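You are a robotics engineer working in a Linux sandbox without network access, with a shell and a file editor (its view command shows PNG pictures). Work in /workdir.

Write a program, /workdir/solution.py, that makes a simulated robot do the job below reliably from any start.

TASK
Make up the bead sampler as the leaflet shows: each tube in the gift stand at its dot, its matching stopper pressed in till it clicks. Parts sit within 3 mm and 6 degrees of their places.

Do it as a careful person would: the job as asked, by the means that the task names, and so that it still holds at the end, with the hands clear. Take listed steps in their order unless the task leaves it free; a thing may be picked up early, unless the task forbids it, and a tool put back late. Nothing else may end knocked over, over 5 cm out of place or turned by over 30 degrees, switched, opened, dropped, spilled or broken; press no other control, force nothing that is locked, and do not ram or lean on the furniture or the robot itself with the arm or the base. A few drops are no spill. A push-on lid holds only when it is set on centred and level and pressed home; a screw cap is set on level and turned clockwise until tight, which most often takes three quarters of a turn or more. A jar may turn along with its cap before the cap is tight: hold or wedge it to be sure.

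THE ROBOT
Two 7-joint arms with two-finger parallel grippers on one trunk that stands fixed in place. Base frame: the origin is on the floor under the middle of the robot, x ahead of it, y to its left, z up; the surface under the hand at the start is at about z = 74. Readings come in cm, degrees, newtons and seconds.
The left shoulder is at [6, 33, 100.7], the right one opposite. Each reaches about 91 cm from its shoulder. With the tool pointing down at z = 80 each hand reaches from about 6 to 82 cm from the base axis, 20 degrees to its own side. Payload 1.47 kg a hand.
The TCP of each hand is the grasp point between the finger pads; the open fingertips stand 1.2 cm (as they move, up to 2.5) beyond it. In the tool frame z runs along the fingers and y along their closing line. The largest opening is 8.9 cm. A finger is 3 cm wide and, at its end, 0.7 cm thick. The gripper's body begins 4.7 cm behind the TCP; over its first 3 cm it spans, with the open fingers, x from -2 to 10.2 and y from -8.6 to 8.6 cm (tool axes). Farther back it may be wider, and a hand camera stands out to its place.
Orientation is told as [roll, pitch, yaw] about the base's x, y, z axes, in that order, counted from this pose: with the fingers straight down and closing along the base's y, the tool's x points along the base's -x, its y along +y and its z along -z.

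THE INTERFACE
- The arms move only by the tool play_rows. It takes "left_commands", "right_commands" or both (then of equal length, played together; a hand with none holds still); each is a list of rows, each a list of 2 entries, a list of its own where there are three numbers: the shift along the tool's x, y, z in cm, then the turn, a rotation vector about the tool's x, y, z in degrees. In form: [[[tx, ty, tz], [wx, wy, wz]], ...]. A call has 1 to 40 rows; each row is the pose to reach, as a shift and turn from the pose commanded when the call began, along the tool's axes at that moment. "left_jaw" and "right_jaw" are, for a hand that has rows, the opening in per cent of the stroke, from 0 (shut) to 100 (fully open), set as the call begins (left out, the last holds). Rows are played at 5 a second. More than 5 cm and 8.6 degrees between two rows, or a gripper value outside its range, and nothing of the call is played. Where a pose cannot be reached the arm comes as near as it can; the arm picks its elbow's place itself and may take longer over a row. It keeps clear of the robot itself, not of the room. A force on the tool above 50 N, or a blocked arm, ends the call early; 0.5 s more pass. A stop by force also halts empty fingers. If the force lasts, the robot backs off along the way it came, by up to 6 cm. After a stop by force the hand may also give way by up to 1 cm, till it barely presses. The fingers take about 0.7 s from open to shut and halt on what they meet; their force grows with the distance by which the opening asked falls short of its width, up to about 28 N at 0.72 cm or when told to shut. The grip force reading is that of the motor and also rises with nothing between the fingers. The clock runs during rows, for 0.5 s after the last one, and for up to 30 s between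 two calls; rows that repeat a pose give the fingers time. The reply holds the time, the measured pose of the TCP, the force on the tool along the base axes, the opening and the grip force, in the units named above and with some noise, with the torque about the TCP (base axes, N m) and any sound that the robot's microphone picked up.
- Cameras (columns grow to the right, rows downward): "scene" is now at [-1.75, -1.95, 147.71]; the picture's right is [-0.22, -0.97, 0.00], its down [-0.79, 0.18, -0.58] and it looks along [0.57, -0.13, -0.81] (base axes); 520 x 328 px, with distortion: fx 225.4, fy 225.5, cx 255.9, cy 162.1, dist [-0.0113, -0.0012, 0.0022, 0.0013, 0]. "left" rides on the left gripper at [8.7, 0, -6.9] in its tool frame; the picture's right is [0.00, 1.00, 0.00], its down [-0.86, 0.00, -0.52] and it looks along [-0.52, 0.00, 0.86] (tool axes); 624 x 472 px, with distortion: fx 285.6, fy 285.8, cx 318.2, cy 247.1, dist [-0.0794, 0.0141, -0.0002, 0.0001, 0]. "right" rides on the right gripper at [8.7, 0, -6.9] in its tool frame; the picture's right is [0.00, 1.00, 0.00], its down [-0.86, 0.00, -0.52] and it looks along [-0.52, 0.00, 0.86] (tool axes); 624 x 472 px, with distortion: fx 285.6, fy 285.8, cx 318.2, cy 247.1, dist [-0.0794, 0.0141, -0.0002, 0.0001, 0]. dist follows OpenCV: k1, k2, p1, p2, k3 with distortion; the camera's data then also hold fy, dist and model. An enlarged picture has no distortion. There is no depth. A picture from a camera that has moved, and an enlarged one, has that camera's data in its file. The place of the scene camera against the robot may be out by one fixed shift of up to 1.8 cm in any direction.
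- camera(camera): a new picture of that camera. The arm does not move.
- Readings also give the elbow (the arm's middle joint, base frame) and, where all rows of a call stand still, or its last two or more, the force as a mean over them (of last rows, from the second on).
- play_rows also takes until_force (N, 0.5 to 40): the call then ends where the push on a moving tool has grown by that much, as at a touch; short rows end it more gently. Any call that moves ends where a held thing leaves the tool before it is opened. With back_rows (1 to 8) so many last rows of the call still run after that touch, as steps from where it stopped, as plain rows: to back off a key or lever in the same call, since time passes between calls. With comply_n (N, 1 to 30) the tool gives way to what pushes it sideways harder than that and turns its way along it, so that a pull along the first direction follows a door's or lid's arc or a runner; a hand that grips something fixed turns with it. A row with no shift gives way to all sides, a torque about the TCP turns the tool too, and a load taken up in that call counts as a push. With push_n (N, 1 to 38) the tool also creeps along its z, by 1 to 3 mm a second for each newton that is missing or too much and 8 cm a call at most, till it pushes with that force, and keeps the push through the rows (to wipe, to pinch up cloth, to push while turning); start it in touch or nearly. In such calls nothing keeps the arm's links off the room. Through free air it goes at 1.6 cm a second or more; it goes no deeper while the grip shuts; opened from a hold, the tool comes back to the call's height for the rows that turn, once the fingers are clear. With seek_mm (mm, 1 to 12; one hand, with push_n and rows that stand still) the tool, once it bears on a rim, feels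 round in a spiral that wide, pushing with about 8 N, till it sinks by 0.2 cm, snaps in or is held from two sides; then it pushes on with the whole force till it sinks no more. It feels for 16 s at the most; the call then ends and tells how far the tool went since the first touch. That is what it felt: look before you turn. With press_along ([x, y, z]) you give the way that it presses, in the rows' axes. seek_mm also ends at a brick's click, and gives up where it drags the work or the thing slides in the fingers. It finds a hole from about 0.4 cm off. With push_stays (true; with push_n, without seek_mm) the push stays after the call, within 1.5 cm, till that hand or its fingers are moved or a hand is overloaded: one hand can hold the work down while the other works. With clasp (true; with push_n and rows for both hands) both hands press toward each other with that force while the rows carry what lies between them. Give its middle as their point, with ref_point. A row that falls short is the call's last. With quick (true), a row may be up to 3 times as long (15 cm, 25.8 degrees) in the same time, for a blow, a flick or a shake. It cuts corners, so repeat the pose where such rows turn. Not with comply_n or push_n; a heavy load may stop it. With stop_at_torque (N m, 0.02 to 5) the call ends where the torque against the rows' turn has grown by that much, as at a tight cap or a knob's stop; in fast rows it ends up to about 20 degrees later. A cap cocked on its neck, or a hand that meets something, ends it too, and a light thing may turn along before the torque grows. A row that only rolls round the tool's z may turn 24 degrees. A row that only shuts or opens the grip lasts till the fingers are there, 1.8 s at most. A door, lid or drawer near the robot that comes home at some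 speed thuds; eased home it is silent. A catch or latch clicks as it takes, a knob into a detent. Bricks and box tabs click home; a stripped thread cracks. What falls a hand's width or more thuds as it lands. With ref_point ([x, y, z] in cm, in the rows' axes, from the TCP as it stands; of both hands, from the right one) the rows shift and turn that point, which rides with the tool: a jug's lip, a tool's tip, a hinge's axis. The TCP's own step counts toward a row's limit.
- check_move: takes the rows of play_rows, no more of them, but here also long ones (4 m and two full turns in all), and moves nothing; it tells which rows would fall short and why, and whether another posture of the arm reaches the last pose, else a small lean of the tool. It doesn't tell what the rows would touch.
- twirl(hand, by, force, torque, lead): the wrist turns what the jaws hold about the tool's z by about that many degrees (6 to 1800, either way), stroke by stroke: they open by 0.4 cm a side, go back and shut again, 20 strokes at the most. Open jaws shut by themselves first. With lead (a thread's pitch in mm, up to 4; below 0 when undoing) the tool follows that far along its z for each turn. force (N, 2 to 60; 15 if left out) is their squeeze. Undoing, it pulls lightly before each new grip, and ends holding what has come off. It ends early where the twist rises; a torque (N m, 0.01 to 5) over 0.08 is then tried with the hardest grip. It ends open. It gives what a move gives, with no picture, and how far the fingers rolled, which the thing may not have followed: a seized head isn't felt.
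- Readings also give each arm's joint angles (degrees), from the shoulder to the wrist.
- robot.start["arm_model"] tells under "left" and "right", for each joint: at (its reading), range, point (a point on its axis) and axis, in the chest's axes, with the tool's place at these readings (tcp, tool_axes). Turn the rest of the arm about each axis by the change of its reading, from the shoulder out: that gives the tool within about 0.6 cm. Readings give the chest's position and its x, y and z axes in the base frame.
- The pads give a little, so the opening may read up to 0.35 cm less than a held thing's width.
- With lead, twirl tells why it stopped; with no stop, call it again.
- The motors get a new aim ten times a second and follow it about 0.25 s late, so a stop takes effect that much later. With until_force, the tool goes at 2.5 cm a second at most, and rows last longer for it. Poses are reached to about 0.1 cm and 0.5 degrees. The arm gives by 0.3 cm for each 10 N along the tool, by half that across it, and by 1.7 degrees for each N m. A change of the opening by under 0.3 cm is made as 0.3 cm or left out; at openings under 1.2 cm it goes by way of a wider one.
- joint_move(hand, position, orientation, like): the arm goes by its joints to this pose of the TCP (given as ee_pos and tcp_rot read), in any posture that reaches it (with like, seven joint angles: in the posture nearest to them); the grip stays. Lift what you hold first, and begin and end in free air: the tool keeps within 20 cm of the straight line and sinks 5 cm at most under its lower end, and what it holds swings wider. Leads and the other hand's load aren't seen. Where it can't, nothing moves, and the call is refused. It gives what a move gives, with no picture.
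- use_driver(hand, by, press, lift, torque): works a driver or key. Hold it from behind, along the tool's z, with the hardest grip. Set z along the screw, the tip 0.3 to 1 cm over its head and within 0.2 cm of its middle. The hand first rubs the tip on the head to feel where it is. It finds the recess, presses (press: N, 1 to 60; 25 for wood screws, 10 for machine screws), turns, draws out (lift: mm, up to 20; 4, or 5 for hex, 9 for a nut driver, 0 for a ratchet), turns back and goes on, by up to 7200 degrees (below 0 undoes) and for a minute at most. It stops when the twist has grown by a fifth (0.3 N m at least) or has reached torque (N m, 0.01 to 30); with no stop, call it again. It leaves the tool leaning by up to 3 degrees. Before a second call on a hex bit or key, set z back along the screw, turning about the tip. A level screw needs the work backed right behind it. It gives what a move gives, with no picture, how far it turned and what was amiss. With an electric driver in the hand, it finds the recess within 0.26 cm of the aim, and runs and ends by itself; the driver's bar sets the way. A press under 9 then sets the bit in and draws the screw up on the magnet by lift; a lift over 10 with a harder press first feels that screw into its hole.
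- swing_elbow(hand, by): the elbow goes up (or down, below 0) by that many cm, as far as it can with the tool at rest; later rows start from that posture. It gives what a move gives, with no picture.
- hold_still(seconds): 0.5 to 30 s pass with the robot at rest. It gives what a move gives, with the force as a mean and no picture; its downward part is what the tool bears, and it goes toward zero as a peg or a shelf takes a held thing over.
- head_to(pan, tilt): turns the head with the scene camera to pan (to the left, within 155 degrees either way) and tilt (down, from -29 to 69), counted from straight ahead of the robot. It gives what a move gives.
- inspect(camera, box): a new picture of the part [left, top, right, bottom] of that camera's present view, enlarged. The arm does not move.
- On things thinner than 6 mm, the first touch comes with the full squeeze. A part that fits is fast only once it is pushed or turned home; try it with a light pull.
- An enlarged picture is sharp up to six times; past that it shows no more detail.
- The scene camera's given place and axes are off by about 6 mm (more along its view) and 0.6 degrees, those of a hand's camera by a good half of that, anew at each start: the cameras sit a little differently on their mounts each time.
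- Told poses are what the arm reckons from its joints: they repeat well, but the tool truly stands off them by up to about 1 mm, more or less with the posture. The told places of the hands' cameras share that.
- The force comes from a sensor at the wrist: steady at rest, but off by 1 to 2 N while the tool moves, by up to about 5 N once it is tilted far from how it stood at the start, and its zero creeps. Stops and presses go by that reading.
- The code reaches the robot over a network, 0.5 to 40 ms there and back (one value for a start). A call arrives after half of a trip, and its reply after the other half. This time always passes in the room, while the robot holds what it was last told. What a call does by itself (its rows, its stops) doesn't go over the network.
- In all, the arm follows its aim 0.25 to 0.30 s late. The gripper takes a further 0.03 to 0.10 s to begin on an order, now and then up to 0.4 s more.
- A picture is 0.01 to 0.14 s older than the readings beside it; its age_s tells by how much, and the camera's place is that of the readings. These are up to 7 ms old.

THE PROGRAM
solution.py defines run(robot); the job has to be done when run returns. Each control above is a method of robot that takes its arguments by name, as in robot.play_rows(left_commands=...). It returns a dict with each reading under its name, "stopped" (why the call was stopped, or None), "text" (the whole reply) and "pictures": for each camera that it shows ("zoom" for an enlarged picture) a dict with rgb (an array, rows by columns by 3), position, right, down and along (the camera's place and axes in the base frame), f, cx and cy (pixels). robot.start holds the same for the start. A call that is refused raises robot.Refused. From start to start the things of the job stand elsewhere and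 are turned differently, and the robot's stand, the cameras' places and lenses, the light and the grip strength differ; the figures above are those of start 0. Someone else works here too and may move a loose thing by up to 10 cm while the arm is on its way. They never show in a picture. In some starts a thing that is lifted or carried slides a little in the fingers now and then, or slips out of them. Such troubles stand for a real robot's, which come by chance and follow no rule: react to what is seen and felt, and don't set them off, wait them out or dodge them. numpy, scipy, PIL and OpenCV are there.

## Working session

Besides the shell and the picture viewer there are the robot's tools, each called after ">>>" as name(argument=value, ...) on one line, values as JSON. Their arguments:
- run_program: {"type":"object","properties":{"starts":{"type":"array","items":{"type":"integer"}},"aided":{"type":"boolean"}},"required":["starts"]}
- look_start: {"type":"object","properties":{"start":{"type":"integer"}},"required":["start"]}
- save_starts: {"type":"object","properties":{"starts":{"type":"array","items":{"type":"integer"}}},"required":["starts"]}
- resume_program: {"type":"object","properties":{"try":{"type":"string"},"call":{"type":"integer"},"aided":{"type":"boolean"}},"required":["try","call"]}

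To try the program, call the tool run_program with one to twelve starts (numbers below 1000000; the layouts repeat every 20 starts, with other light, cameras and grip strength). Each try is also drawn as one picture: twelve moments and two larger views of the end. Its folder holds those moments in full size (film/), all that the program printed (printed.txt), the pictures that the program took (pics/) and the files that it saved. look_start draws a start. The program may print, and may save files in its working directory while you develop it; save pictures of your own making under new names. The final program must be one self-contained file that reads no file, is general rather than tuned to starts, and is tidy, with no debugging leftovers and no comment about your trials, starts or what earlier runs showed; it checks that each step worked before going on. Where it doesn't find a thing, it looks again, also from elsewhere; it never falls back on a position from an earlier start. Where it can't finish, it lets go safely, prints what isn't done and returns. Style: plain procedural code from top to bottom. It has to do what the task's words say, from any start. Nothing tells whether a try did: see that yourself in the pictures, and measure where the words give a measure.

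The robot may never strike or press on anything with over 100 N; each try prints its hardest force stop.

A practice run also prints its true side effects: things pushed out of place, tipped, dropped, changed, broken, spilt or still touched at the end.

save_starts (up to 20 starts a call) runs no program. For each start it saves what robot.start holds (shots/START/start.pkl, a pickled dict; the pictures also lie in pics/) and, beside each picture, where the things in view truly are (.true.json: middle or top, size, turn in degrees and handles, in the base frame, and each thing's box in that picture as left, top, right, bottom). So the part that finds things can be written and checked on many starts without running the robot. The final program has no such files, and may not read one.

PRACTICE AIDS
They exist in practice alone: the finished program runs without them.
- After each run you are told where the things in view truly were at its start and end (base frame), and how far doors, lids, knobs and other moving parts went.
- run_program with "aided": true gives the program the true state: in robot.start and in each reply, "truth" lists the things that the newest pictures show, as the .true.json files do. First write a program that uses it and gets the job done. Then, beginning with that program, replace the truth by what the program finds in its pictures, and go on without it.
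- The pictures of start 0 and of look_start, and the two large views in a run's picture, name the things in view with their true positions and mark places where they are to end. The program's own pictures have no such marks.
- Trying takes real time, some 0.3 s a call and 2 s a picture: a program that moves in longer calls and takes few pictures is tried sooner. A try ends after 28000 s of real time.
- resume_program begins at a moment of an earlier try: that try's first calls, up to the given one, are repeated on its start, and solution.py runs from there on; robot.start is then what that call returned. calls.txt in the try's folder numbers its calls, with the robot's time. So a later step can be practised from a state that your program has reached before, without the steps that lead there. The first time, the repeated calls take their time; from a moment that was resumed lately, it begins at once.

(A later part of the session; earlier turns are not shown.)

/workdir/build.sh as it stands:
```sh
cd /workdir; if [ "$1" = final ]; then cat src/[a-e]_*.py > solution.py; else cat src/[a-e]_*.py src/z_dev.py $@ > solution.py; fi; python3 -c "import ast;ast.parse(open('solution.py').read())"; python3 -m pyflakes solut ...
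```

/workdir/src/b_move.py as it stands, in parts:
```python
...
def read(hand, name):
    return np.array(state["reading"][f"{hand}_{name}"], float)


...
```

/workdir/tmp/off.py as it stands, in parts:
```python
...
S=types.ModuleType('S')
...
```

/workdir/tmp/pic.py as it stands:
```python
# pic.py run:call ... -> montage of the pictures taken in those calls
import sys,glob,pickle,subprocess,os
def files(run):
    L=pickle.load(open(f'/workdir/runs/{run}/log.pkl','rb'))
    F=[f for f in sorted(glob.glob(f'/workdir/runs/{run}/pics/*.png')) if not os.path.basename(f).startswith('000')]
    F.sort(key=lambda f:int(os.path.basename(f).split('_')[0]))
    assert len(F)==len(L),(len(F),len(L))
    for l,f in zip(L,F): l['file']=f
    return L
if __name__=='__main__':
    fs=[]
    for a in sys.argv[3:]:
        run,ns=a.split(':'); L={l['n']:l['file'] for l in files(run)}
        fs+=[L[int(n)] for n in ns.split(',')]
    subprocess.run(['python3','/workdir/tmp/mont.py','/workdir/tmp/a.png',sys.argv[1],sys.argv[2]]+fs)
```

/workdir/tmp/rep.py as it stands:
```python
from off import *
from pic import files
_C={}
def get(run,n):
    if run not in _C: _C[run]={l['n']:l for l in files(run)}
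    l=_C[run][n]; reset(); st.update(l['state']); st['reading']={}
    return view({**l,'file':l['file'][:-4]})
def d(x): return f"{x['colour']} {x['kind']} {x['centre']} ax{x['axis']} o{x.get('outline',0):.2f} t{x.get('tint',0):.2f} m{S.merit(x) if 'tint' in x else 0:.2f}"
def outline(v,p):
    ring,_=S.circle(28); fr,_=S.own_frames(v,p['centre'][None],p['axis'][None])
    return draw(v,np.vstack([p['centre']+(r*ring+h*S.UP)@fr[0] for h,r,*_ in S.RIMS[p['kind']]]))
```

```bash
cd /workdir; cat src/e_work.py; cat tmp/t25.py
```

```text
# ---------------------------------------------------------------- finding things

def viewpoint(hand, target, height, heading, aside=0.0):
    """A clear pose, at about that heading, from which the hand's camera sees the target."""
    points, rows = hand_points(STROKE), prisms(None)
    inward = np.r_[unit((shoulder(hand) - target)[:2]), 0.3]
    for back in range(0, 40, 2):
        for lean in (0.0, 10.0, 20.0, 30.0):
            for turned in sorted(headings(hand), key=lambda option: abs(option - heading))[:9]:
                position = np.r_[target[:2], height] + back * inward + turn("z", turned) @ (-2.0, aside, 0.0)
                effort = strain(hand, (position, turned, lean))
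                if effort is not None and effort < 0.8 and clearance((position, turned, lean), points, rows) > 1.0:
                    return position, turned, lean
    raise Trouble(f"the {hand} hand has no place to look from")


def look_over(hand, looks):
    """Wide views from high over the hand's half of the table."""
    views = []
    for ahead, aside, heading in looks:
        target = placed(state["board"], (ahead, SIDE[hand] * aside, 0))
        travel(hand, viewpoint(hand, target, 101.0, SIDE[hand] * heading), gap=STROKE)
        views.append(look(hand))
    return views


def find_workplace():
    """Finds the board and the leaflet with the head's camera."""
    for pan, tilt in ((None, None), (0, 55), (-20, 55), (20, 55), (0, 45)):
        if pan is not None:
            call("head_to", pan=pan, tilt=tilt)
        view = look("scene")
        board, clearness = find_board([view], (55.0, 0.0, 0.0), (9.0, 9.0, 6.0))
        if clearness > 0.25:
            state["board"] = state["stand"] = board
            state["leaflet"], _ = find_leaflet(view, board)
            return
    raise Trouble("the board is not to be seen")


def survey(hand):
    """Looks over the hand's half of the board and round the stand, and checks its camera on the way."""
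    views = look_over(hand, SURVEY)
    take_white(views, state["board"])
    find_stand(views)
    position = np.r_[state["stand"][:2], 94.0]
    for _ in range(25):
        effort = strain(hand, (position, SIDE[hand] * 90.0, 0.0))
        if effort is None or effort > 0.5:
            position[:2] += unit((shoulder(hand) - position)[:2])
    for heading in (170.0, 90.0, 10.0):
        travel(hand, (position, SIDE[hand] * heading, 0.0))
        views.append(look(hand))
    calibrate(hand, views[-3:])
    for view in views:
        view["position"], view["axes"] = mount_corrected(*view["told"], state["mount"][hand])
    return views


def find_everything():
    """Finds the board, the stand and the parts; it looks again where that fails."""
    for last in (False, False, True):
        try:
            for hand in SIDE:
                attempt(park, hand)
            find_workplace()
            views = survey("left") + survey("right")
            break
        except Trouble as trouble:
            if last:
                raise
            print(f"Looking again: {trouble}.")
    state["board"], _ = find_board(views, state["board"], (1.5, 1.5, 1.0))
    for kind in ("stopper", "tube"):
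        for colour in COLOURS:
            note(kind, colour, search_views(views, kind, colour))


def note(kind, colour, part):
    """Keeps where a part is, or that this is not known."""
    state["parts"].pop((kind, colour), None)
    if part:
        state["parts"][kind, colour] = part


def at_seat(kind, colour):
    part = {"kind": kind, "colour": colour, "axis": UP}
    return {**part, "centre": seat_of(part)}


def look_at_stand(hand):
    """Finds the stand anew, and the parts in it with it; gives the views."""
    views = []
    for looks in (((-4, 0, 15), (-4, 7, 45)), ((-8, -10, 20), (-8, 16, 30)), ((2, 0, 15), (-14, 0, 15))):
        for ahead, aside, heading in looks:
            target = state["stand"] + (ahead, SIDE[hand] * aside, 0)
            travel(hand, viewpoint(hand, target, 99.0, SIDE[hand] * heading), hang=hang_of(state["held"]))
            views.append(look(hand))
        try:
            find_stand(views[-4:])
        except Trouble:
            continue
        for key in state["done"]:
            note(*key, at_seat(*key))
        return views
    raise Trouble("the gift stand is not to be seen")


def close_viewpoints(hand, part):
    """Two poses side by side from which little of the part is hidden; steep ones where it lies in a corner."""
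    options = []
    for ahead, aside in ((0.0, 6.0), (6.0, 4.5)):
        for heading in SIDE[hand] * np.array([60.0, 15.0, 105.0, 150.0, 195.0, 240.0]):
            target = part["centre"] + ahead * direction(heading, 0.0)
            poses = [viewpoint(hand, target, 91.0, heading, side * aside) for side in (1, -1)]
            hidden = sum(hidden_share(eye_at(hand, pose), part) for pose in poses)
            if hidden < 0.2:
                return poses
            options.append((hidden + 0.03 * len(options), poses))
    return min(options, key=lambda option: option[0])[1]


def closest_fit(views, part):
    """The part as these close views show it: as expected if that fits well, else in any posture."""
    seen = either_way(views, refit(views, part, 0.4, 0.3, 8.0))
    if likelihood(seen) < (0.75 if is_at_seat(seen) else 1.0):
        seen = max(seen, identify(views, part, 0.8, 1.1), key=likelihood)
    if part["kind"] == "stopper" and 0.2 < likelihood(seen) < 0.8:
        seen = turned_every_way(views, seen)
    return refit(views, seen, 0.08, 0.08, 3.0)


def look_into(part):
    """Takes two close views of a part's last known place, and two more if it seems to be next to that.

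    Gives the part as it is seen, or None."""
    for _ in range(2):
        hand, centre, views = nearer_hand(part["centre"]), part["centre"], []
        for pose in close_viewpoints(hand, part):
            travel(hand, pose, gap=STROKE)
            views.append(look_closely(hand, centre, HALF[part["kind"]] + 2.2))
        part = closest_fit(views, part)
        if merit(part) < 0.35 or np.linalg.norm(part["centre"] - centre) < 1.5:
            break
    return part if merit(part) > 0.6 and part["tint"] > 0.2 else None


def is_at_seat(part):
    return np.linalg.norm(part["centre"] - seat_of(part)) < 0.7 and part["axis"][2] > 0.95


def wide_views(around):
    """Ever wider searches: round that point, then over the board, then over the table."""
    if around is not None:
        hand = nearer_hand(around)
        views = []
        for aside, heading in ((7.0, 30.0), (-7.0, 30.0), (0.0, 120.0), (0.0, 210.0)):
            travel(hand, viewpoint(hand, around, 100.0, SIDE[hand] * heading, aside), gap=STROKE)
            views.append(look(hand))
        yield views
    for looks in (SURVEY, WIDER_SURVEY):
        for hand in sorted(SIDE, key=lambda hand: hand != state["busy"]):
            yield look_over(hand, looks)


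def hunt(kind, colour, around, ruled_out):
    """Searches for a part and checks each sighting from close by; gives the part or None."""
    for views in wide_views(around):
        for _ in range(3):
            guess = search_views(views, kind, colour, ruled_out)
            if not guess:
                break
            part = attempt(look_into, guess)
            if part:
                return part
            ruled_out = [*ruled_out, guess["centre"]]
    return None


def locate(kind, colour, setbacks):
    """The part as two close views show it.

    It is searched for if it is not where it was, or if what was taken for it has brought three setbacks there."""
    last = state["parts"].get((kind, colour))
    doubted = [place for place in setbacks if sum(distance_across(place, [other]) < 1.5 for other in setbacks) >= 3]
    in_doubt = last and doubted and distance_across(last["centre"], doubted) < 1.5
    part = last and not in_doubt and attempt(look_into, last)
    if not part:
        note(kind, colour, None)
        part = hunt(kind, colour, last and last["centre"], doubted) or in_doubt and attempt(look_into, last)
    note(kind, colour, part)
    return part


# ---------------------------------------------------------------- handling the parts

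def holds(hand):
    return read(hand, "finger_gap") > 1.0


def in_hand(hand):
    """The held part where it is expected to be now."""
    position, axes = tool_frame(hand)
    hold = state["held"]["hold"]
    return {**state["held"], "centre": position + axes @ (hold[0], 0.0, hold[1]), "axis": axes @ held_axis(hold[2])}


def reach_for(hand, grasp, span):
    move(hand, raised(grasp, 5.0), gap=open_gap(span))
    if lower(hand, grasp, 3.0, 0.5) and read(hand, "ee_pos")[2] > grasp[0][2] + 0.3:
        raise Trouble("the hand touched something on its way down")


def shut_on(hand, part, hold, span):
    if not -0.6 < set_fingers(hand, 0.0) - span < 0.4:
        set_fingers(hand, open_gap(span))
        raise Trouble("the fingers missed it")
    state["held"] = {**part, "hold": hold}


def pick_up(hand, part, grasp):
    """Takes the part; from above and between the fingers it checks that it is still there, unless it is hidden."""
    width = WIDTH[part["kind"]]
    travel(hand, raised(grasp, 6.0), gap=open_gap(width) + 1.0)
    view = look_closely(hand, ends_of(part), 2.4)
    seen = refit([view], part, 0.2, 0.02, 1.0) if hidden_share(view["position"], part) < 0.4 else part
    shift = seen["centre"] - part["centre"]
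    if merit(seen) < 0.5 or np.linalg.norm(shift) > 0.6:
        raise Trouble("it is no longer where it was")
    reach_for(hand, (grasp[0] + shift, *grasp[1:]), width)
    hold = held_as(tool_pose(hand), seen["centre"], seen["axis"])
    view = look_closely(hand, ends_of(seen), 2.0)
    if hidden_share(view["position"], seen) < 0.4:
        near = fit_hold(view, part, hold)
        if near["outline"] < 0.5 and near["tint"] < 0.1 or distance_across(grip_point(near), [grip_point(seen)]) > 0.6:
            raise Trouble("it is not between the fingers")
    shut_on(hand, part, hold, width)


def pick_up_by_ends(hand, part, grasp):
    travel(hand, raised(grasp, 6.0), gap=open_gap(2 * HALF[part["kind"]]))
    reach_for(hand, grasp, 2 * HALF[part["kind"]])
    shut_on(hand, part, held_as(grasp, part["centre"], UP), 2 * HALF[part["kind"]])


def check_hold(hand, view):
    """Notes where the view shows the held part in the hand, and gives it as seen."""
    seen = fit_hold(view, state["held"], state["held"]["hold"])
    if not holds(hand) or seen["outline"] < 0.5:
        raise Trouble("it is not in the fingers as it was")
    state["held"]["hold"] = held_as(tool_pose(hand), seen["centre"], seen["axis"])
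    return seen


def pose_to_aim_from(hand, placing, opening):
    """A pose over the placing from which the camera sees the opening past the held part."""
    part, hold = state["held"], state["held"]["hold"]
    centre = opening.copy()
    centre[2] = MOUTH_Z + HALF[part["kind"]] + (1.6 if part["kind"] == "tube" else 3.1)
    for turned, tip in ((0, 0), (0, -10), (0, -20), (0, 15), (20, 0), (-20, 0), (40, 0), (-40, 0)):
        position, heading, lean = pose_for(hold, centre, placing[1] + turned, tip)
        axes, towards_camera = tool_axes(heading, lean), -direction(heading, 0.0)
        eye = eye_at(hand, (position, heading, lean))
        rims = centre + np.outer((-1, 1), HALF[part["kind"]] * axes @ held_axis(hold[2]))
        rims += WIDTH[part["kind"]] / 2 * towards_camera
        shadows = eye + (rims - eye) * (opening[2] - eye[2]) / (rims[:, 2:] - eye[2])
        shift = max(0.0, 1.6 + ((shadows - opening) @ towards_camera).max())
        pose = position - shift * towards_camera, heading, lean
        if strain(hand, pose) is not None:
            return pose
    raise Trouble("the hand cannot reach a place to aim from")


def see_opening(view, part, stand_is_fresh):
    """Where the part's centre has to go, as the view shows its hole or its tube; or None."""
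    seat = seat_of(part)
    if part["kind"] == "stopper":
        tube = refit([view], at_seat("tube", part["colour"]), 0.25, 0.01)
        found = tube["centre"] if tube["outline"] > 0.45 and (stand_is_fresh or tube["tint"] > 0.08) else None
    else:
        tints = [sample(colour_map(view, "stopper", colour), project(view, dot_of(colour) + 0.3 * circle(8)[0])).mean()
                 for colour in COLOURS]
        found = fit_hole(view, np.r_[seat[:2], STAND_Z]) if stand_is_fresh or max(tints) > 0.3 else None
    if found is None or distance_across(found, [seat]) > 0.9:
        return None
    return np.r_[found[:2], seat[2]]


def take_aim(hand, placing):
    """The pose that seats the held part, from one picture that shows both the part and its opening."""
    part = state["held"]
    for stand_is_fresh in (False, True):
        if stand_is_fresh:
            look_at_stand(hand)
            options = placings(hand, part, part["hold"], seat_of(part))
            placing = next((pose for _, pose in options[:6] if can_follow(hand, [raised(pose, 9.0), pose])), placing)
        opening = np.r_[seat_of(part)[:2], STAND_Z if part["kind"] == "tube" else MOUTH_Z]
        travel(hand, pose_to_aim_from(hand, placing, opening), hang=hang_of(part))
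        view = look_closely(hand, ends_of(in_hand(hand)) + list(opening + 2.5 * circle(4)[0]), 1.6)
        check_hold(hand, view)
        seat = see_opening(view, part, stand_is_fresh)
        if seat is not None:
            return pose_for(part["hold"], seat, placing[1])
    raise Trouble("its opening is not to be seen")


def feed_in(hand, placing):
    """Lowers the held part into its opening; where it lands on the rim, the hand aims again."""
    depth = STAND_Z - HOLE_FLOOR_Z if state["held"]["kind"] == "tube" else 0.9
    for length, azimuth in NUDGES:
        placing = take_aim(hand, placing)
        goal = placing[0] + length * direction(azimuth, 0.0), placing[1], placing[2]
        move(hand, raised(goal, read(hand, "ee_pos")[2] - goal[0][2]), raised(goal, depth + 1.0))
        move(hand, raised(goal, depth + 0.4))
        unloaded = read(hand, "wrist_force")
        touched = lower(hand, raised(goal, -0.45), 3.0)
        if not holds(hand):
            raise Trouble("it slipped out")
        if touched and read(hand, "ee_pos")[2] - goal[0][2] < 0.6 * depth:
            return unloaded
        move(hand, raised(tool_pose(hand), depth + 1.5))
    raise Trouble("it does not go into its opening")


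def press(hand, force, unloaded):
    """Presses straight down and tells whether the stopper clicked.

    The arm springs sideways as the load comes off, so that is done in steps that keep the hand over the tube."""
    start, axes = tool_frame(hand)
    reply = play(hand, STILL * 8, push_n=float(np.clip(force + unloaded[2], 5, 38)), comply_n=1,
                 press_along=(axes.T @ -UP).tolist())
    for _ in range(9):
        load = read(hand, "wrist_force") - unloaded
        if load[2] < 2.5:
            break
        shift = (start - read(hand, "ee_pos") + 0.04 * load).clip(-0.5, 0.5)
        shift[2] = min(load[2], max(4.0, load[2] / 2.5)) / 16
        play(hand, [[(axes.T @ shift).tolist(), [0, 0, 0]]] * 2)
    return "snap" in reply["text"]


def let_go(hand):
    """Opens the fingers a little and lifts them off the part."""
    part, state["held"] = in_hand(hand), None
    note(part["kind"], part["colour"], part)
    set_fingers(hand, read(hand, "finger_gap") + 0.95)
    move(hand, raised(tool_pose(hand), 6.0))


def seat_part(hand, placing):
    """Puts the held part into its seat and looks whether it sits there."""
    key = state["held"]["kind"], state["held"]["colour"]
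    unloaded = feed_in(hand, placing)
    clicked = key[0] == "stopper" and press(hand, 23.0, unloaded)
    let_go(hand)
    if clicked:
        state["clicked"].add(key)
    part = at_seat(*key)
    note(*key, part)
    seen = refit([look_closely(hand, ends_of(part), 2.4)], part, 0.2, 0.05)
    if seen["outline"] < 0.5 or not is_at_seat(seen):
        raise Trouble("it is not seen in its seat")
    if clicked or key[0] == "tube":
        state["done"].add(key)


def press_with_fingertips(part):
    """Presses a stopper that sits loose in its tube with the shut fingers."""
    key, top = (part["kind"], part["colour"]), part["centre"] + HALF["stopper"] * UP
    points, rows = hand_points(0.0), prisms(key)
    options = []
    for hand in SIDE:
        for lean in (0.0, 10.0, 20.0, 30.0):
            for heading in headings(hand):
                pose = top - tool_axes(heading, lean) @ (-1.2 * (lean > 0), 0.0, 2.45), heading, lean
                cost = pose_cost(hand, pose, points, rows)
                if cost is not None:
                    options.append((cost + lean / 8 + (hand != state["busy"]) + abs(abs(heading) - 90) / 300, hand, pose, pose))
    plan = first_that_works(options, None)
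    if not plan:
        raise Trouble("no hand has a clear way to press it")
    hand, pose, _ = plan
    travel(hand, raised(pose, 4.0), gap=0.0)
    move(hand, raised(pose, 1.0))
    unloaded = read(hand, "wrist_force")
    clicked = lower(hand, raised(pose, -0.8), 3.0) and press(hand, 31.0, unloaded)
    move(hand, raised(tool_pose(hand), 5.0))
    if not clicked:
        raise Trouble("it did not click")
    state["clicked"].add(key)


def set_down(hand, placing, by_sight=True):
    """Lowers the held part till it touches, and lets go of it; by feel alone if it is not seen as expected."""
    part = state["held"]
    tip = part["hold"][2] - placing[2]
    centre = placing[0] + tool_axes(*placing[1:]) @ (part["hold"][0], 0.0, part["hold"][1])
    travel(hand, raised(placing, 4.0), hang=hang_of(part))
    if by_sight and attempt(check_hold, hand, look_closely(hand, ends_of(in_hand(hand)), 2.0)):
        placing = pose_for(part["hold"], centre, placing[1], tip)
        move(hand, raised(placing, 1.2))
    lower(hand, raised(placing, -1.5), 2.5)
    let_go(hand)


def recover():
    """After trouble: notes a part that was lost, takes the hand clear, and sets down a part that it holds."""
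    hand, part = state["busy"], state["held"]
    if hand is None:
        return
    if part and not holds(hand):
        lost, state["held"] = in_hand(hand), None
        if distance_across(lost["centre"], [seat_of(part)]) < 2.0:
            lost = at_seat(part["kind"], part["colour"])
        else:
            lost["centre"][2] = floor_under(lost["centre"]) + HALF[part["kind"]]
        note(part["kind"], part["colour"], lost)
    attempt(lift, hand, CLEAR_Z + max(3.0, hang_of(state["held"])))
    park(hand)
    if state["held"]:
        for tips in ((0.0,), (90.0, -90.0, 180.0)):
            for _, placing in set_downs(hand, part, part["hold"], tips):
                if can_follow(hand, route(hand, tool_pose(hand), placing, hang_of(part))):
                    set_down(hand, placing)
                    return
        raise Trouble("there is no place to set it down")


def advance(part, poses, patient):
    """Takes the part to its seat, or else a step towards that; poses gets the grasp and the placing."""
    planner, hand, *poses[:] = best_plan(part, patient)
    if planner is plan_by_ends:
        pick_up_by_ends(hand, part, poses[0])
    else:
        pick_up(hand, part, poses[0])
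    if planner is plan_to_seat:
        seat_part(hand, poses[1])
    else:
        set_down(hand, poses[1], by_sight=planner is plan_to_turn)
        state["failed"].append(poses[1])


def work_on(kind, colour):
    """Brings one part to its seat, by as many steps and attempts as that takes."""
    key, setbacks = (kind, colour), []
    for step in range(10):
        part, poses = None, []
        try:
            if state["held"]:
                recover()
            part = locate(kind, colour, setbacks)
            if not part:
                print(f"The {colour} {kind} is not to be found.")
                return
            if is_at_seat(part):
                if kind == "stopper" and key not in state["clicked"]:
                    press_with_fingertips(part)
                state["done"].add(key)
            else:
                state["clicked"].discard(key)
                advance(part, poses, step < 6)
            if key in state["done"]:
                return
        except Trouble as trouble:
            print(f"The {colour} {kind}: {trouble}.")
            setbacks += [part["centre"]] if part and not state["held"] else []
            state["failed"] += poses if state["held"] and holds(state["busy"]) else poses[:1]
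            attempt(recover)


def check_work():
    """Looks at the stand; a stopper that is not seen on its tube counts as not done."""
    views = look_at_stand(state["busy"] or "right")
    for colour in COLOURS:
        key = "stopper", colour
        if key in state["done"]:
            part = at_seat(*key)
            seen = refit(showing(views, part) or views, part, 0.2, 0.1)
            if merit(seen) < 0.4 or not is_at_seat(seen):
                print(f"The {colour} stopper is not seen in its place.")
                state["done"].discard(key)


def missing(kind):
    return [colour for colour in state["order"] if (kind, colour) not in state["done"]]


def run(robot):
    state.update(robot=robot, reading=robot.start, busy=None, held=None, order=COLOURS, parts={}, failed=[],
                 done=set(), clicked=set(), white={}, lens={}, mount={name: np.zeros(6) for name in ("scene", *SIDE)})
    for hand in SIDE:
        position, axes = tool_frame(hand)
        picture = robot.start["pictures"][hand]
        state["lens"][hand] = (axes.T @ (picture["position"] - position),
                               np.array([picture[name] for name in ("right", "down", "along")]) @ axes)
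    try:
        find_everything()
        for _ in range(2):
            for colour in reversed(missing("tube")):
                work_on("tube", colour)
        for _ in range(3):
            colours = [colour for colour in missing("stopper") if colour not in missing("tube")]
            for colour in colours:
                work_on("stopper", colour)
            if colours:
                check_work()
    except Trouble as trouble:
        print(f"Giving up: {trouble}.")
    if state["held"]:
        attempt(recover)
    if state["busy"]:
        attempt(park, state["busy"])
    undone = [f"{colour} {kind}" for kind in HALF for colour in missing(kind)]
    print("Not done: " + ", ".join(undone) + "." if undone else "The bead sampler is made up.")
from rep import *
from multiprocessing import Pool
import types,collections
s0=pickle.load(open('/workdir/shots/5/start.pkl','rb'))
base=[l for l in files('032_start145') if l['n']>=520][0]['state']
S.first_that_works=lambda plans,part:min(plans,key=lambda p:p[0])[1:] if plans else None
def setup(board):
    reset(); st.update(pickle.loads(pickle.dumps(base))); st.update(robot=types.SimpleNamespace(start=s0),reading=s0,failed=[],parts={})
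    st['board']=np.r_[board,0.]; st['stand']=st['board']+(2.5,0,0); st['leaflet']=st['board']+(20,-5,0)
def job(seed):
    r=np.random.default_rng(seed); board=[(45,-2),(45,-7),(50,-12),(55,-2),(55,3),(55,-12),(60,-7),(65,-7)][seed%8]; setup(board)
    kind='stopper' if seed%16<8 else 'tube'; k=r.integers(5); sg=-1 if kind=='stopper' else 1
    for i,c in enumerate(S.COLOURS):
        for kd,s in(('tube',1),('stopper',-1)):
            if (kd,i)==(kind,k): continue
            if kd=='tube' and (kind=='stopper' or i>k) or kd=='stopper' and kind=='stopper' and i<k: S.note(kd,c,S.at_seat(kd,c))
            else:
                while True:
                    p=S.placed(st['board'],(r.uniform(-11,10),s*r.uniform(14,32),S.BOARD_Z+S.HALF[kd]))
                    if S.prism_distance(p[None]*(1,1,0),S.prisms(None))>3.5: break
                S.note(kd,c,dict(kind=kd,colour=c,centre=p,axis=S.UP))
    while True:
        az=r.uniform(0,360); u=r.random()
        ax=S.direction(az,0.) if kind=='tube' or u<0.4 else S.direction(az,24.) if u<0.7 else -S.UP if u<0.9 else S.UP
        p=S.placed(st['board'],(r.normal(0,7),sg*r.normal(10,10),0)); p[2]=S.floor_under(p)+S.lowest_point(kind,ax[2])
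        part=dict(kind=kind,colour=S.COLOURS[k],centre=p,axis=ax); e=S.ends_of(part)
        line=np.linspace(*e,7) if kind=='tube' else p[None]
        if S.prism_distance(line*(1,1,0),S.prisms(None))>1.2 and len(set(S.floor_under(line+(1.2,0,0)))|set(S.floor_under(line-(1.2,0,0))))==1 and abs(p[0]-board[0])<18: break
    first=dict(part); steps=[]; t=time.process_time()
    for step in range(8):
        S.note(kind,part['colour'],part)
        try: pl,hand,g,q=S.best_plan(part,step<6)
        except S.Trouble: steps.append('NONE'); break
        steps.append(pl.__name__[8:12]+'%d'%q[2])
        if pl is S.plan_to_seat: break
        st['failed'].append(q); R=S.tool_axes(*q[1:])@S.tool_axes(*g[1:]).T
        c=q[0]+R@(part['centre']-g[0]); ax=R@part['axis']
        if -0.7<ax[2]<-0.1: ax=S.unit(ax*(1,1,0))
        if abs(ax[2])>0.99: ax=S.UP*np.sign(ax[2])
        c[2]=S.BOARD_Z+S.lowest_point(kind,ax[2]); part={**part,'centre':c,'axis':ax}
    return seed,board,kind,first['centre']-(*board,0),first['axis'],steps,time.process_time()-t
if __name__=='__main__':
    R=Pool().map(job,eval(sys.argv[1]),1)
    for x in R:
        if not x[5][-1].startswith('seat') or len(x[5])>3: print(*x[:-1],'%.0fs'%x[-1])
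    print(collections.Counter((x[2],len(x[5]),x[5][-1][:4]) for x in R),np.mean([x[-1] for x in R]))
```

```bash
cd /workdir; sh build.sh; cat tmp/rep.py; cd tmp; python3 - <<'E'
s=open('t25.py').read()
i=s.index("if __name__")
s=s[:i]+'''if __name__=='__main__':
    R=[]
    for x in Pool(2).imap_unordered(job,eval(sys.argv[1]),1):
        R.append(x); print('BAD' if not x[5][-1].startswith('seat') or len(x[5])>3 else 'ok',*x[:-1],'%.0fs'%x[-1],flush=True)
    print(collections.Counter((x[2],len(x[5]),x[5][-1][:4]) for x in R),np.mean([x[-1] for x in R]))
'''
s=s.replace("""                while True:
                    p=S.placed""","""                for _ in range(300):
                    p=S.placed""")
open('t25.py','w').write(s)
E
OMP_NUM_THREADS=1 nohup python3 t25.py 'range(160)' > t25.out 2>&1 &
sleep 120; cat t25.out
```

```text
from off import *
from pic import files
_C={}
def get(run,n):
    if run not in _C: _C[run]={l['n']:l for l in files(run)}
    l=_C[run][n]; reset(); st.update(l['state']); st['reading']={}
    return view({**l,'file':l['file'][:-4]})
def d(x): return f"{x['colour']} {x['kind']} {x['centre']} ax{x['axis']} o{x.get('outline',0):.2f} t{x.get('tint',0):.2f} m{S.merit(x) if 'tint' in x else 0:.2f}"
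def outline(v,p):
    ring,_=S.circle(28); fr,_=S.own_frames(v,p['centre'][None],p['axis'][None])
    return draw(v,np.vstack([p['centre']+(r*ring+h*S.UP)@fr[0] for h,r,*_ in S.RIMS[p['kind']]]))
```

```bash
cd /workdir; cat src/c_see.py
```

```text
# ---------------------------------------------------------------- pictures

def mount_corrected(position, axes, error):
    """A camera's place and axes (right, down, along) with its mounting error taken out."""
    return position + error[:3] @ axes, Rotation.from_rotvec(error[3:], degrees=True).as_matrix() @ axes


def make_view(camera, picture):
    """A picture without distortion, with its camera's data and a mask that leaves out the fingers."""
    f, cx, cy = picture["f"], picture["cx"], picture["cy"]
    rgb = np.ascontiguousarray(picture["rgb"], np.uint8)
    if "dist" in picture:
        lens = np.array([[f, 0, cx], [0, picture["fy"], cy], [0, 0, 1]])
        rgb = cv2.undistort(rgb, lens, np.asarray(picture["dist"], float), None,
                            np.array([[f, 0, cx], [0, f, cy], [0, 0, 1]]))
    told = np.array(picture["position"], float), np.array([picture[k] for k in ("right", "down", "along")], float)
    view = {"camera": camera, "rgb": rgb, "told": told, "f": f, "middle": np.array([cx, cy])}
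    view["position"], view["axes"] = mount_corrected(*told, state["mount"][camera])
    view["free"] = np.ones(rgb.shape[:2], np.float32)
    if camera in SIDE:
        view["tool"] = position, axes = tool_frame(camera)
        gap = float(read(camera, "finger_gap"))
        inner, back = gap / 2, retreat(gap)
        for side in (1, -1):
            for ys, zs in (((inner, inner + 1.4), (-1.6, 2.6)), ((inner - 0.5, inner + 5.2), (-4.0, -1.6))):
                corners = box_points((-1.6, 1.6), ys, zs, 99) * (1, side, 1) - (0, 0, back)
                pixels = project(view, position + corners @ axes.T).clip(-9000, 9000).astype(np.int32)
                cv2.fillConvexPoly(view["free"], cv2.convexHull(pixels), 0)
    return view


def look(camera):
    return make_view(camera, call("camera", camera=camera)["pictures"][camera])


def look_closely(hand, points, margin):
    """An enlarged picture of these points, with that margin around them."""
    lens = state["robot"].start["pictures"][hand]
    position, axes = tool_frame(hand)
    whole = {"position": position + axes @ state["lens"][hand][0], "axes": state["lens"][hand][1] @ axes.T,
             "f": lens["f"], "middle": np.array([lens["cx"], lens["cy"]])}
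    points = np.atleast_2d(points)
    pixels = project(whole, np.vstack([points + step * whole["axes"][k] for k in (0, 1) for step in (-margin, margin)]))
    size = np.array(lens["rgb"].shape[1::-1], float)
    half = size / 2 * np.clip((np.ptp(pixels, axis=0) / size).max(), 0.2, 0.95)
    middle = np.clip((pixels.min(0) + pixels.max(0)) / 2, half, size - half)
    box = [int(value) for value in (*(middle - half), *(middle + half))]
    return make_view(hand, call("inspect", camera=hand, box=box)["pictures"]["zoom"])


def project(view, points):
    seen = (points - view["position"]) @ view["axes"].T
    return view["middle"] + view["f"] * seen[..., :2] / seen[..., 2:].clip(0.5)


def sample(image, pixels):
    """The image's values at pixels of any shape; zero outside the picture."""
    flat = pixels.reshape(-1, 2).astype(np.float32)
    grid = np.resize(flat, (-(-len(flat) // 1024), 1024, 2))
    values = cv2.remap(image, grid, None, cv2.INTER_LINEAR).reshape(-1, *image.shape[2:])
    return values[:len(flat)].reshape(*pixels.shape[:-1], *image.shape[2:])


def pixels_per_cm(view, point):
    return view["f"] / max(3.0, (point - view["position"]) @ view["axes"][2])


def blurred(image, sigma):
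    return cv2.GaussianBlur(np.asarray(image, np.float32), (0, 0), max(0.3, min(sigma, 12.0)))


def hsv_of(view):
    """Hue, saturation and brightness, with the board's felt as white."""
    if "hsv" not in view:
        balanced = blurred(view["rgb"], 0.8) / state["white"][view["camera"]]
        view["hsv"] = cv2.split(cv2.cvtColor(balanced, cv2.COLOR_RGB2HSV))
    return view["hsv"]


def ramp(values, low, high):
    return ((values - low) / (high - low)).clip(0, 1)


def softened(maps, sigma):
    """The sharp map of a set of maps, blurred by about that many pixels; also the blur's level."""
    level = int(round(np.log2(max(sigma, 0.5))))
    if level not in maps:
        maps[level] = blurred(maps["sharp"], 2.0 ** level)
    return maps[level], level


def colour_map(view, kind, colour, sigma=0.5):
    """From 0 to 1: how well each pixel fits the beads, or the stopper, of this colour."""
    if view.get("tint of") != (kind, colour):
        hue, saturation, value = hsv_of(view)
        low, high, faint, dark = HUES[kind][colour]
        past = (hue - (low + high) / 2 + 180) % 360 - 180
        view["tint of"] = kind, colour
        view["tints"] = {"sharp": ramp((high - low) / 2 - abs(past), -3, 3) * ramp(saturation, faint, faint + 0.14)
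                         * ramp(value, dark, dark + 0.12) * view["free"]}
    return softened(view["tints"], sigma)[0]


def edge_map(view, sigma):
    """Edge strength as a vector at twice the edge's angle, so that light and dark sides count alike."""
    if "edges" not in view:
        image = np.log(blurred(view["rgb"], 1.1) + 25)
        du, dv = (cv2.Sobel(image, cv2.CV_32F, *order, scale=1 / 8) for order in ((1, 0), (0, 1)))
        uu, vv, uv = (du * du).mean(2), (dv * dv).mean(2), (du * dv).mean(2)
        view["edges"] = {"sharp": np.dstack([uu - vv, 2 * uv]) * (4.0 / (uu + vv + 2e-4) ** 0.7)[..., None]}
    return softened(view["edges"], sigma)


def edge_fit(view, points, tangents, blur):
    """How strongly the picture has edges at these outline points, running along these tangents."""
    pixels = project(view, points)
    along = project(view, points + 0.05 * tangents) - pixels
    du, dv = along[..., 0], along[..., 1]
    image, level = edge_map(view, blur * pixels_per_cm(view, points.reshape(-1, 3)[0]))
    edges = sample(image, pixels) * 1.3 ** max(level, 0)
    return (edges[..., 0] * (dv * dv - du * du) - edges[..., 1] * 2 * du * dv) / (du * du + dv * dv + 1e-6)


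def search(score, guess, spread, blur=0.2, rounds=12, count=400):
    """Finds the best values near the guess by ever narrower sampling; score(tries, blur) rates each row."""
    dice = np.random.default_rng(1)
    best, shape = np.array(guess, float), np.diag(np.array(spread, float))
    for step in range(rounds):
        tries = best + dice.standard_normal((count * (3 if step == 0 else 1), len(best))) @ shape.T
        tries[0] = best
        values = score(tries, blur * (0.015 / blur) ** min(1.0, step / (rounds - 4)))
        order = np.argsort(-values)
        best = tries[order[0]]
        near = tries[order[:count // 14]] - best
        shape = np.linalg.cholesky(0.75 * near.T @ near / len(near) + 0.1 * shape @ shape.T + 1e-10 * np.eye(len(best)))
    return best, values[order[0]]


# ---------------------------------------------------------------- the board, the leaflet and the stand

def placed(poses, points):
    """Points of a thing's own frame in the base frame, for one or many poses (x, y, yaw)."""
    poses, points = np.asarray(poses, float)[..., None, :], np.asarray(points, float)
    cos, sin = np.cos(np.radians(poses[..., 2])), np.sin(np.radians(poses[..., 2]))
    x, y, z = np.atleast_2d(points).T
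    result = np.stack([poses[..., 0] + cos * x - sin * y, poses[..., 1] + sin * x + cos * y, z + 0 * cos], -1)
    return result[..., 0, :] if points.ndim == 1 else result


def frame_points(half_x, half_y, z):
    """Points round a rectangle."""
    xs, ys = np.linspace(-1, 1, 12)[1:-1], np.linspace(-1, 1, 22)[1:-1]
    return np.array([(x * half_x, side * half_y, z) for x in xs for side in (-1, 1)]
                    + [(side * half_x, y * half_y, z) for y in ys for side in (-1, 1)])


def greyness(view):
    """Higher on felt and paper than on wood."""
    if "grey" not in view:
        rgb = blurred(view["rgb"], 1.0) + 10
        view["grey"] = np.log(rgb[..., 2] / rgb[..., 0])
    return view["grey"]


def darkness(view):
    """Higher on the stand than on the felt."""
    if "dark" not in view:
        view["dark"] = ramp(blurred(view["rgb"][..., 1], 0.8) / state["white"][view["camera"]][1], 0.6, 0.35)
    return view["dark"]


def contrast(views, image_of, poses, inner, outer, most):
    """How much the image is higher at a thing's inner points than at the outer ones paired with them."""
    total = 0.0
    for view in views:
        pixels = [project(view, placed(poses, points)) for points in (inner, outer)]
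        both = sample(view["free"], pixels[0]) * sample(view["free"], pixels[1])
        step = sample(image_of(view), pixels[0]) - sample(image_of(view), pixels[1])
        total = total + (both * step.clip(-most, most)).mean(-1) / most
    return total / len(views)


def find_board(views, guess, spread):
    """The board's pose from the rim of its felt, and how clearly that shows."""
    def score(poses, blur):
        band = 0.25 + blur
        inner = frame_points(*(np.array(BOARD_HALF) - 0.5 - band), BOARD_Z)
        outer = frame_points(*(np.array(BOARD_HALF) - 0.5 + band), BOARD_Z)
        return contrast(views, greyness, poses, inner, outer, 0.15)
    return search(score, guess, spread, blur=max(spread[:2]) / 2, count=600)


def find_leaflet(view, board):
    """The pose of the middle of the leaflet's front foot, and how clearly that shows."""
    def score(poses, blur):
        band = 0.7 + blur
        sides = [(rise, side) for rise in np.linspace(2, 9, 8) for side in (-1, 1)]
        foot = np.linspace(-19, 19, 16)
        inner = [(LEAFLET_SLOPE * band, y, TABLE_Z + band) for y in foot]
        inner += [(LEAFLET_SLOPE * rise, side * (LEAFLET_HALF - band), TABLE_Z + rise) for rise, side in sides]
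        outer = [(-min(band, 1.2), y, TABLE_Z) for y in foot]
        outer += [(LEAFLET_SLOPE * rise, side * (LEAFLET_HALF + band), TABLE_Z + rise) for rise, side in sides]
        return contrast([view], greyness, poses, inner, outer, 0.25)
    return search(score, (*placed(board, (20.0, 0, 0))[:2], board[2]), (2.5, 9.0, 5.0), blur=2.0, count=600)


def take_white(views, board):
    """Notes the colour of the felt as this camera sees it."""
    felt = placed(board, box_points((-13, 13), (-32, 32), (BOARD_Z, BOARD_Z), 1.5))
    colours = []
    for view in views:
        pixels = project(view, felt)
        colours.append(sample(blurred(view["rgb"], 2.0), pixels)[sample(view["free"], pixels) > 0.99])
    colours = np.vstack(colours)
    colours = colours[(colours.max(1) < 250) & (colours[:, 1] > 0.7 * np.median(colours[:, 1]))]
    if len(colours) < 30:
        raise Trouble("the board is not in view")
    state["white"][views[0]["camera"]] = (np.median(colours / colours[:, 1:2], axis=0)
                                          * np.median(colours[:, 1])).astype(np.float32)


def stand_marks():
    """The centres and radii of the five dots and the five holes."""
    return (np.array([(DOT_X, y, DOT_Z) for y in ROW] + [(HOLE_X, y, STAND_Z) for y in ROW]),
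            np.repeat([DOT_RADIUS, HOLE_RADIUS], len(ROW)))


def holders():
    return placed(state["board"], [(*holder, HOLDER_Z) for holder in HOLDERS])


def dot_of(colour):
    return placed(state["stand"], (DOT_X, ROW[state["order"].index(colour)], DOT_Z))


def circle(count):
    """Points and tangents of the level unit circle."""
    angles = np.linspace(0, 2 * np.pi, count, endpoint=False)
    points = np.stack([np.cos(angles), np.sin(angles), 0 * angles], -1)
    return points, np.cross(UP, points)


def fit_stand(views, guess, spread=(0.3, 0.3, 1.0)):
    """The stand's pose from the outlines of its dots and holes, and how many of these fit."""
    centres, radii = stand_marks()
    ring, tangents = circle(20)
    points = (centres[:, None] + radii[:, None, None] * ring).reshape(-1, 3)
    tangents = np.tile(tangents, (len(radii), 1))

    def fits(poses, blur):
        outline, along = placed(poses, points), placed(poses * (0, 0, 1), tangents)
        return np.array([edge_fit(view, outline, along, blur) for view in views])

    pose, _ = search(lambda poses, blur: fits(poses, blur).mean((0, 2)), guess, spread,
                     blur=max(0.1, spread[0] / 2), count=250)
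    marks = fits(pose, 0.02).reshape(len(views), len(radii), -1)
    return pose, int((np.percentile(marks, 35, axis=2).max(0) > EDGE_SEEN).sum())


def find_stand(views):
    """Searches the board for the dark stand, and reads the order of its dots."""
    def score(poses, blur):
        band = 0.8 + blur
        inner, outer = frame_points(3.0, 10.5, DOT_Z), frame_points(4.2 + band, 11.8 + band, DOT_Z)
        return contrast(views, darkness, poses, inner, outer, 1.0)

    rough, _ = search(score, state["board"], (7.0, 10.0, 30.0), blur=2.0, count=700)
    options = []
    for half_turn in (0, 180):
        pose, marks = fit_stand(views, rough + (0, 0, half_turn), (0.8, 0.6, 2.5))
        dots = placed(pose, stand_marks()[0][:len(ROW)])
        tints = np.array([sum(sample(colour_map(view, "stopper", colour), project(view, dots)) for view in views)
                          for colour in COLOURS])
        order = [COLOURS[k] for k in tints.argmax(0)]
        if len(set(order)) == len(COLOURS) and marks >= 4:
            options.append((marks, pose, order))
    if not options:
        raise Trouble("the gift stand is not to be seen")
    _, state["stand"], state["order"] = max(options, key=lambda option: option[0])


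def calibrate(hand, views):
    """Finds how the hand's camera sits on its mount, from views of the stand at several headings."""
    centres, radii = stand_marks()
    ring, tangents = circle(32)
    sightings = []
    for view in views:
        rough, _ = fit_stand([view], state["stand"], (0.6, 0.6, 1.5))
        for centre, radius in zip(centres, radii):
            sight = turn("z", -rough[2]) @ (view["position"] - placed(rough, centre))
            if centre[2] < STAND_Z and sight[0] > 0.15 * sight[2]:
                continue
            outline = placed(rough, centre) + radius * ring

            def fits(shifts, blur):
                return edge_fit(view, outline + shifts[..., None, :] @ np.eye(2, 3), tangents, blur)

            shift, _ = search(lambda shifts, blur: fits(shifts, blur).mean(-1), (0, 0), (0.08, 0.08),
                              blur=0.05, rounds=7, count=90)
            if np.percentile(fits(shift, 0.02), 20) > EDGE_SEEN:
                sightings.append((view, centre, project(view, placed(rough, centre) + (*shift, 0))))

    def misfit(values):
        errors = [values[:3] / 0.5, values[3:6] / 0.5, values[9:] / 0.08]
        for view, centre, pixel in sightings:
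            position, axes = mount_corrected(*view["told"], values[:6])
            point = placed(values[6:9], centre) + values[9] * UP
            seen = project({**view, "position": position, "axes": axes}, point)
            errors.append((seen - pixel) / pixels_per_cm(view, point) / 0.02)
        return np.concatenate(errors)

    result = least_squares(misfit, np.r_[np.zeros(6), state["stand"], 0.0], loss="soft_l1")
    if len(sightings) < 12 or np.median(abs(result.fun[7:])) > 2.0:
        raise Trouble(f"the {hand} camera could not be checked against the stand")
    state["mount"][hand], state["stand"] = result.x[:6], result.x[6:9]
```

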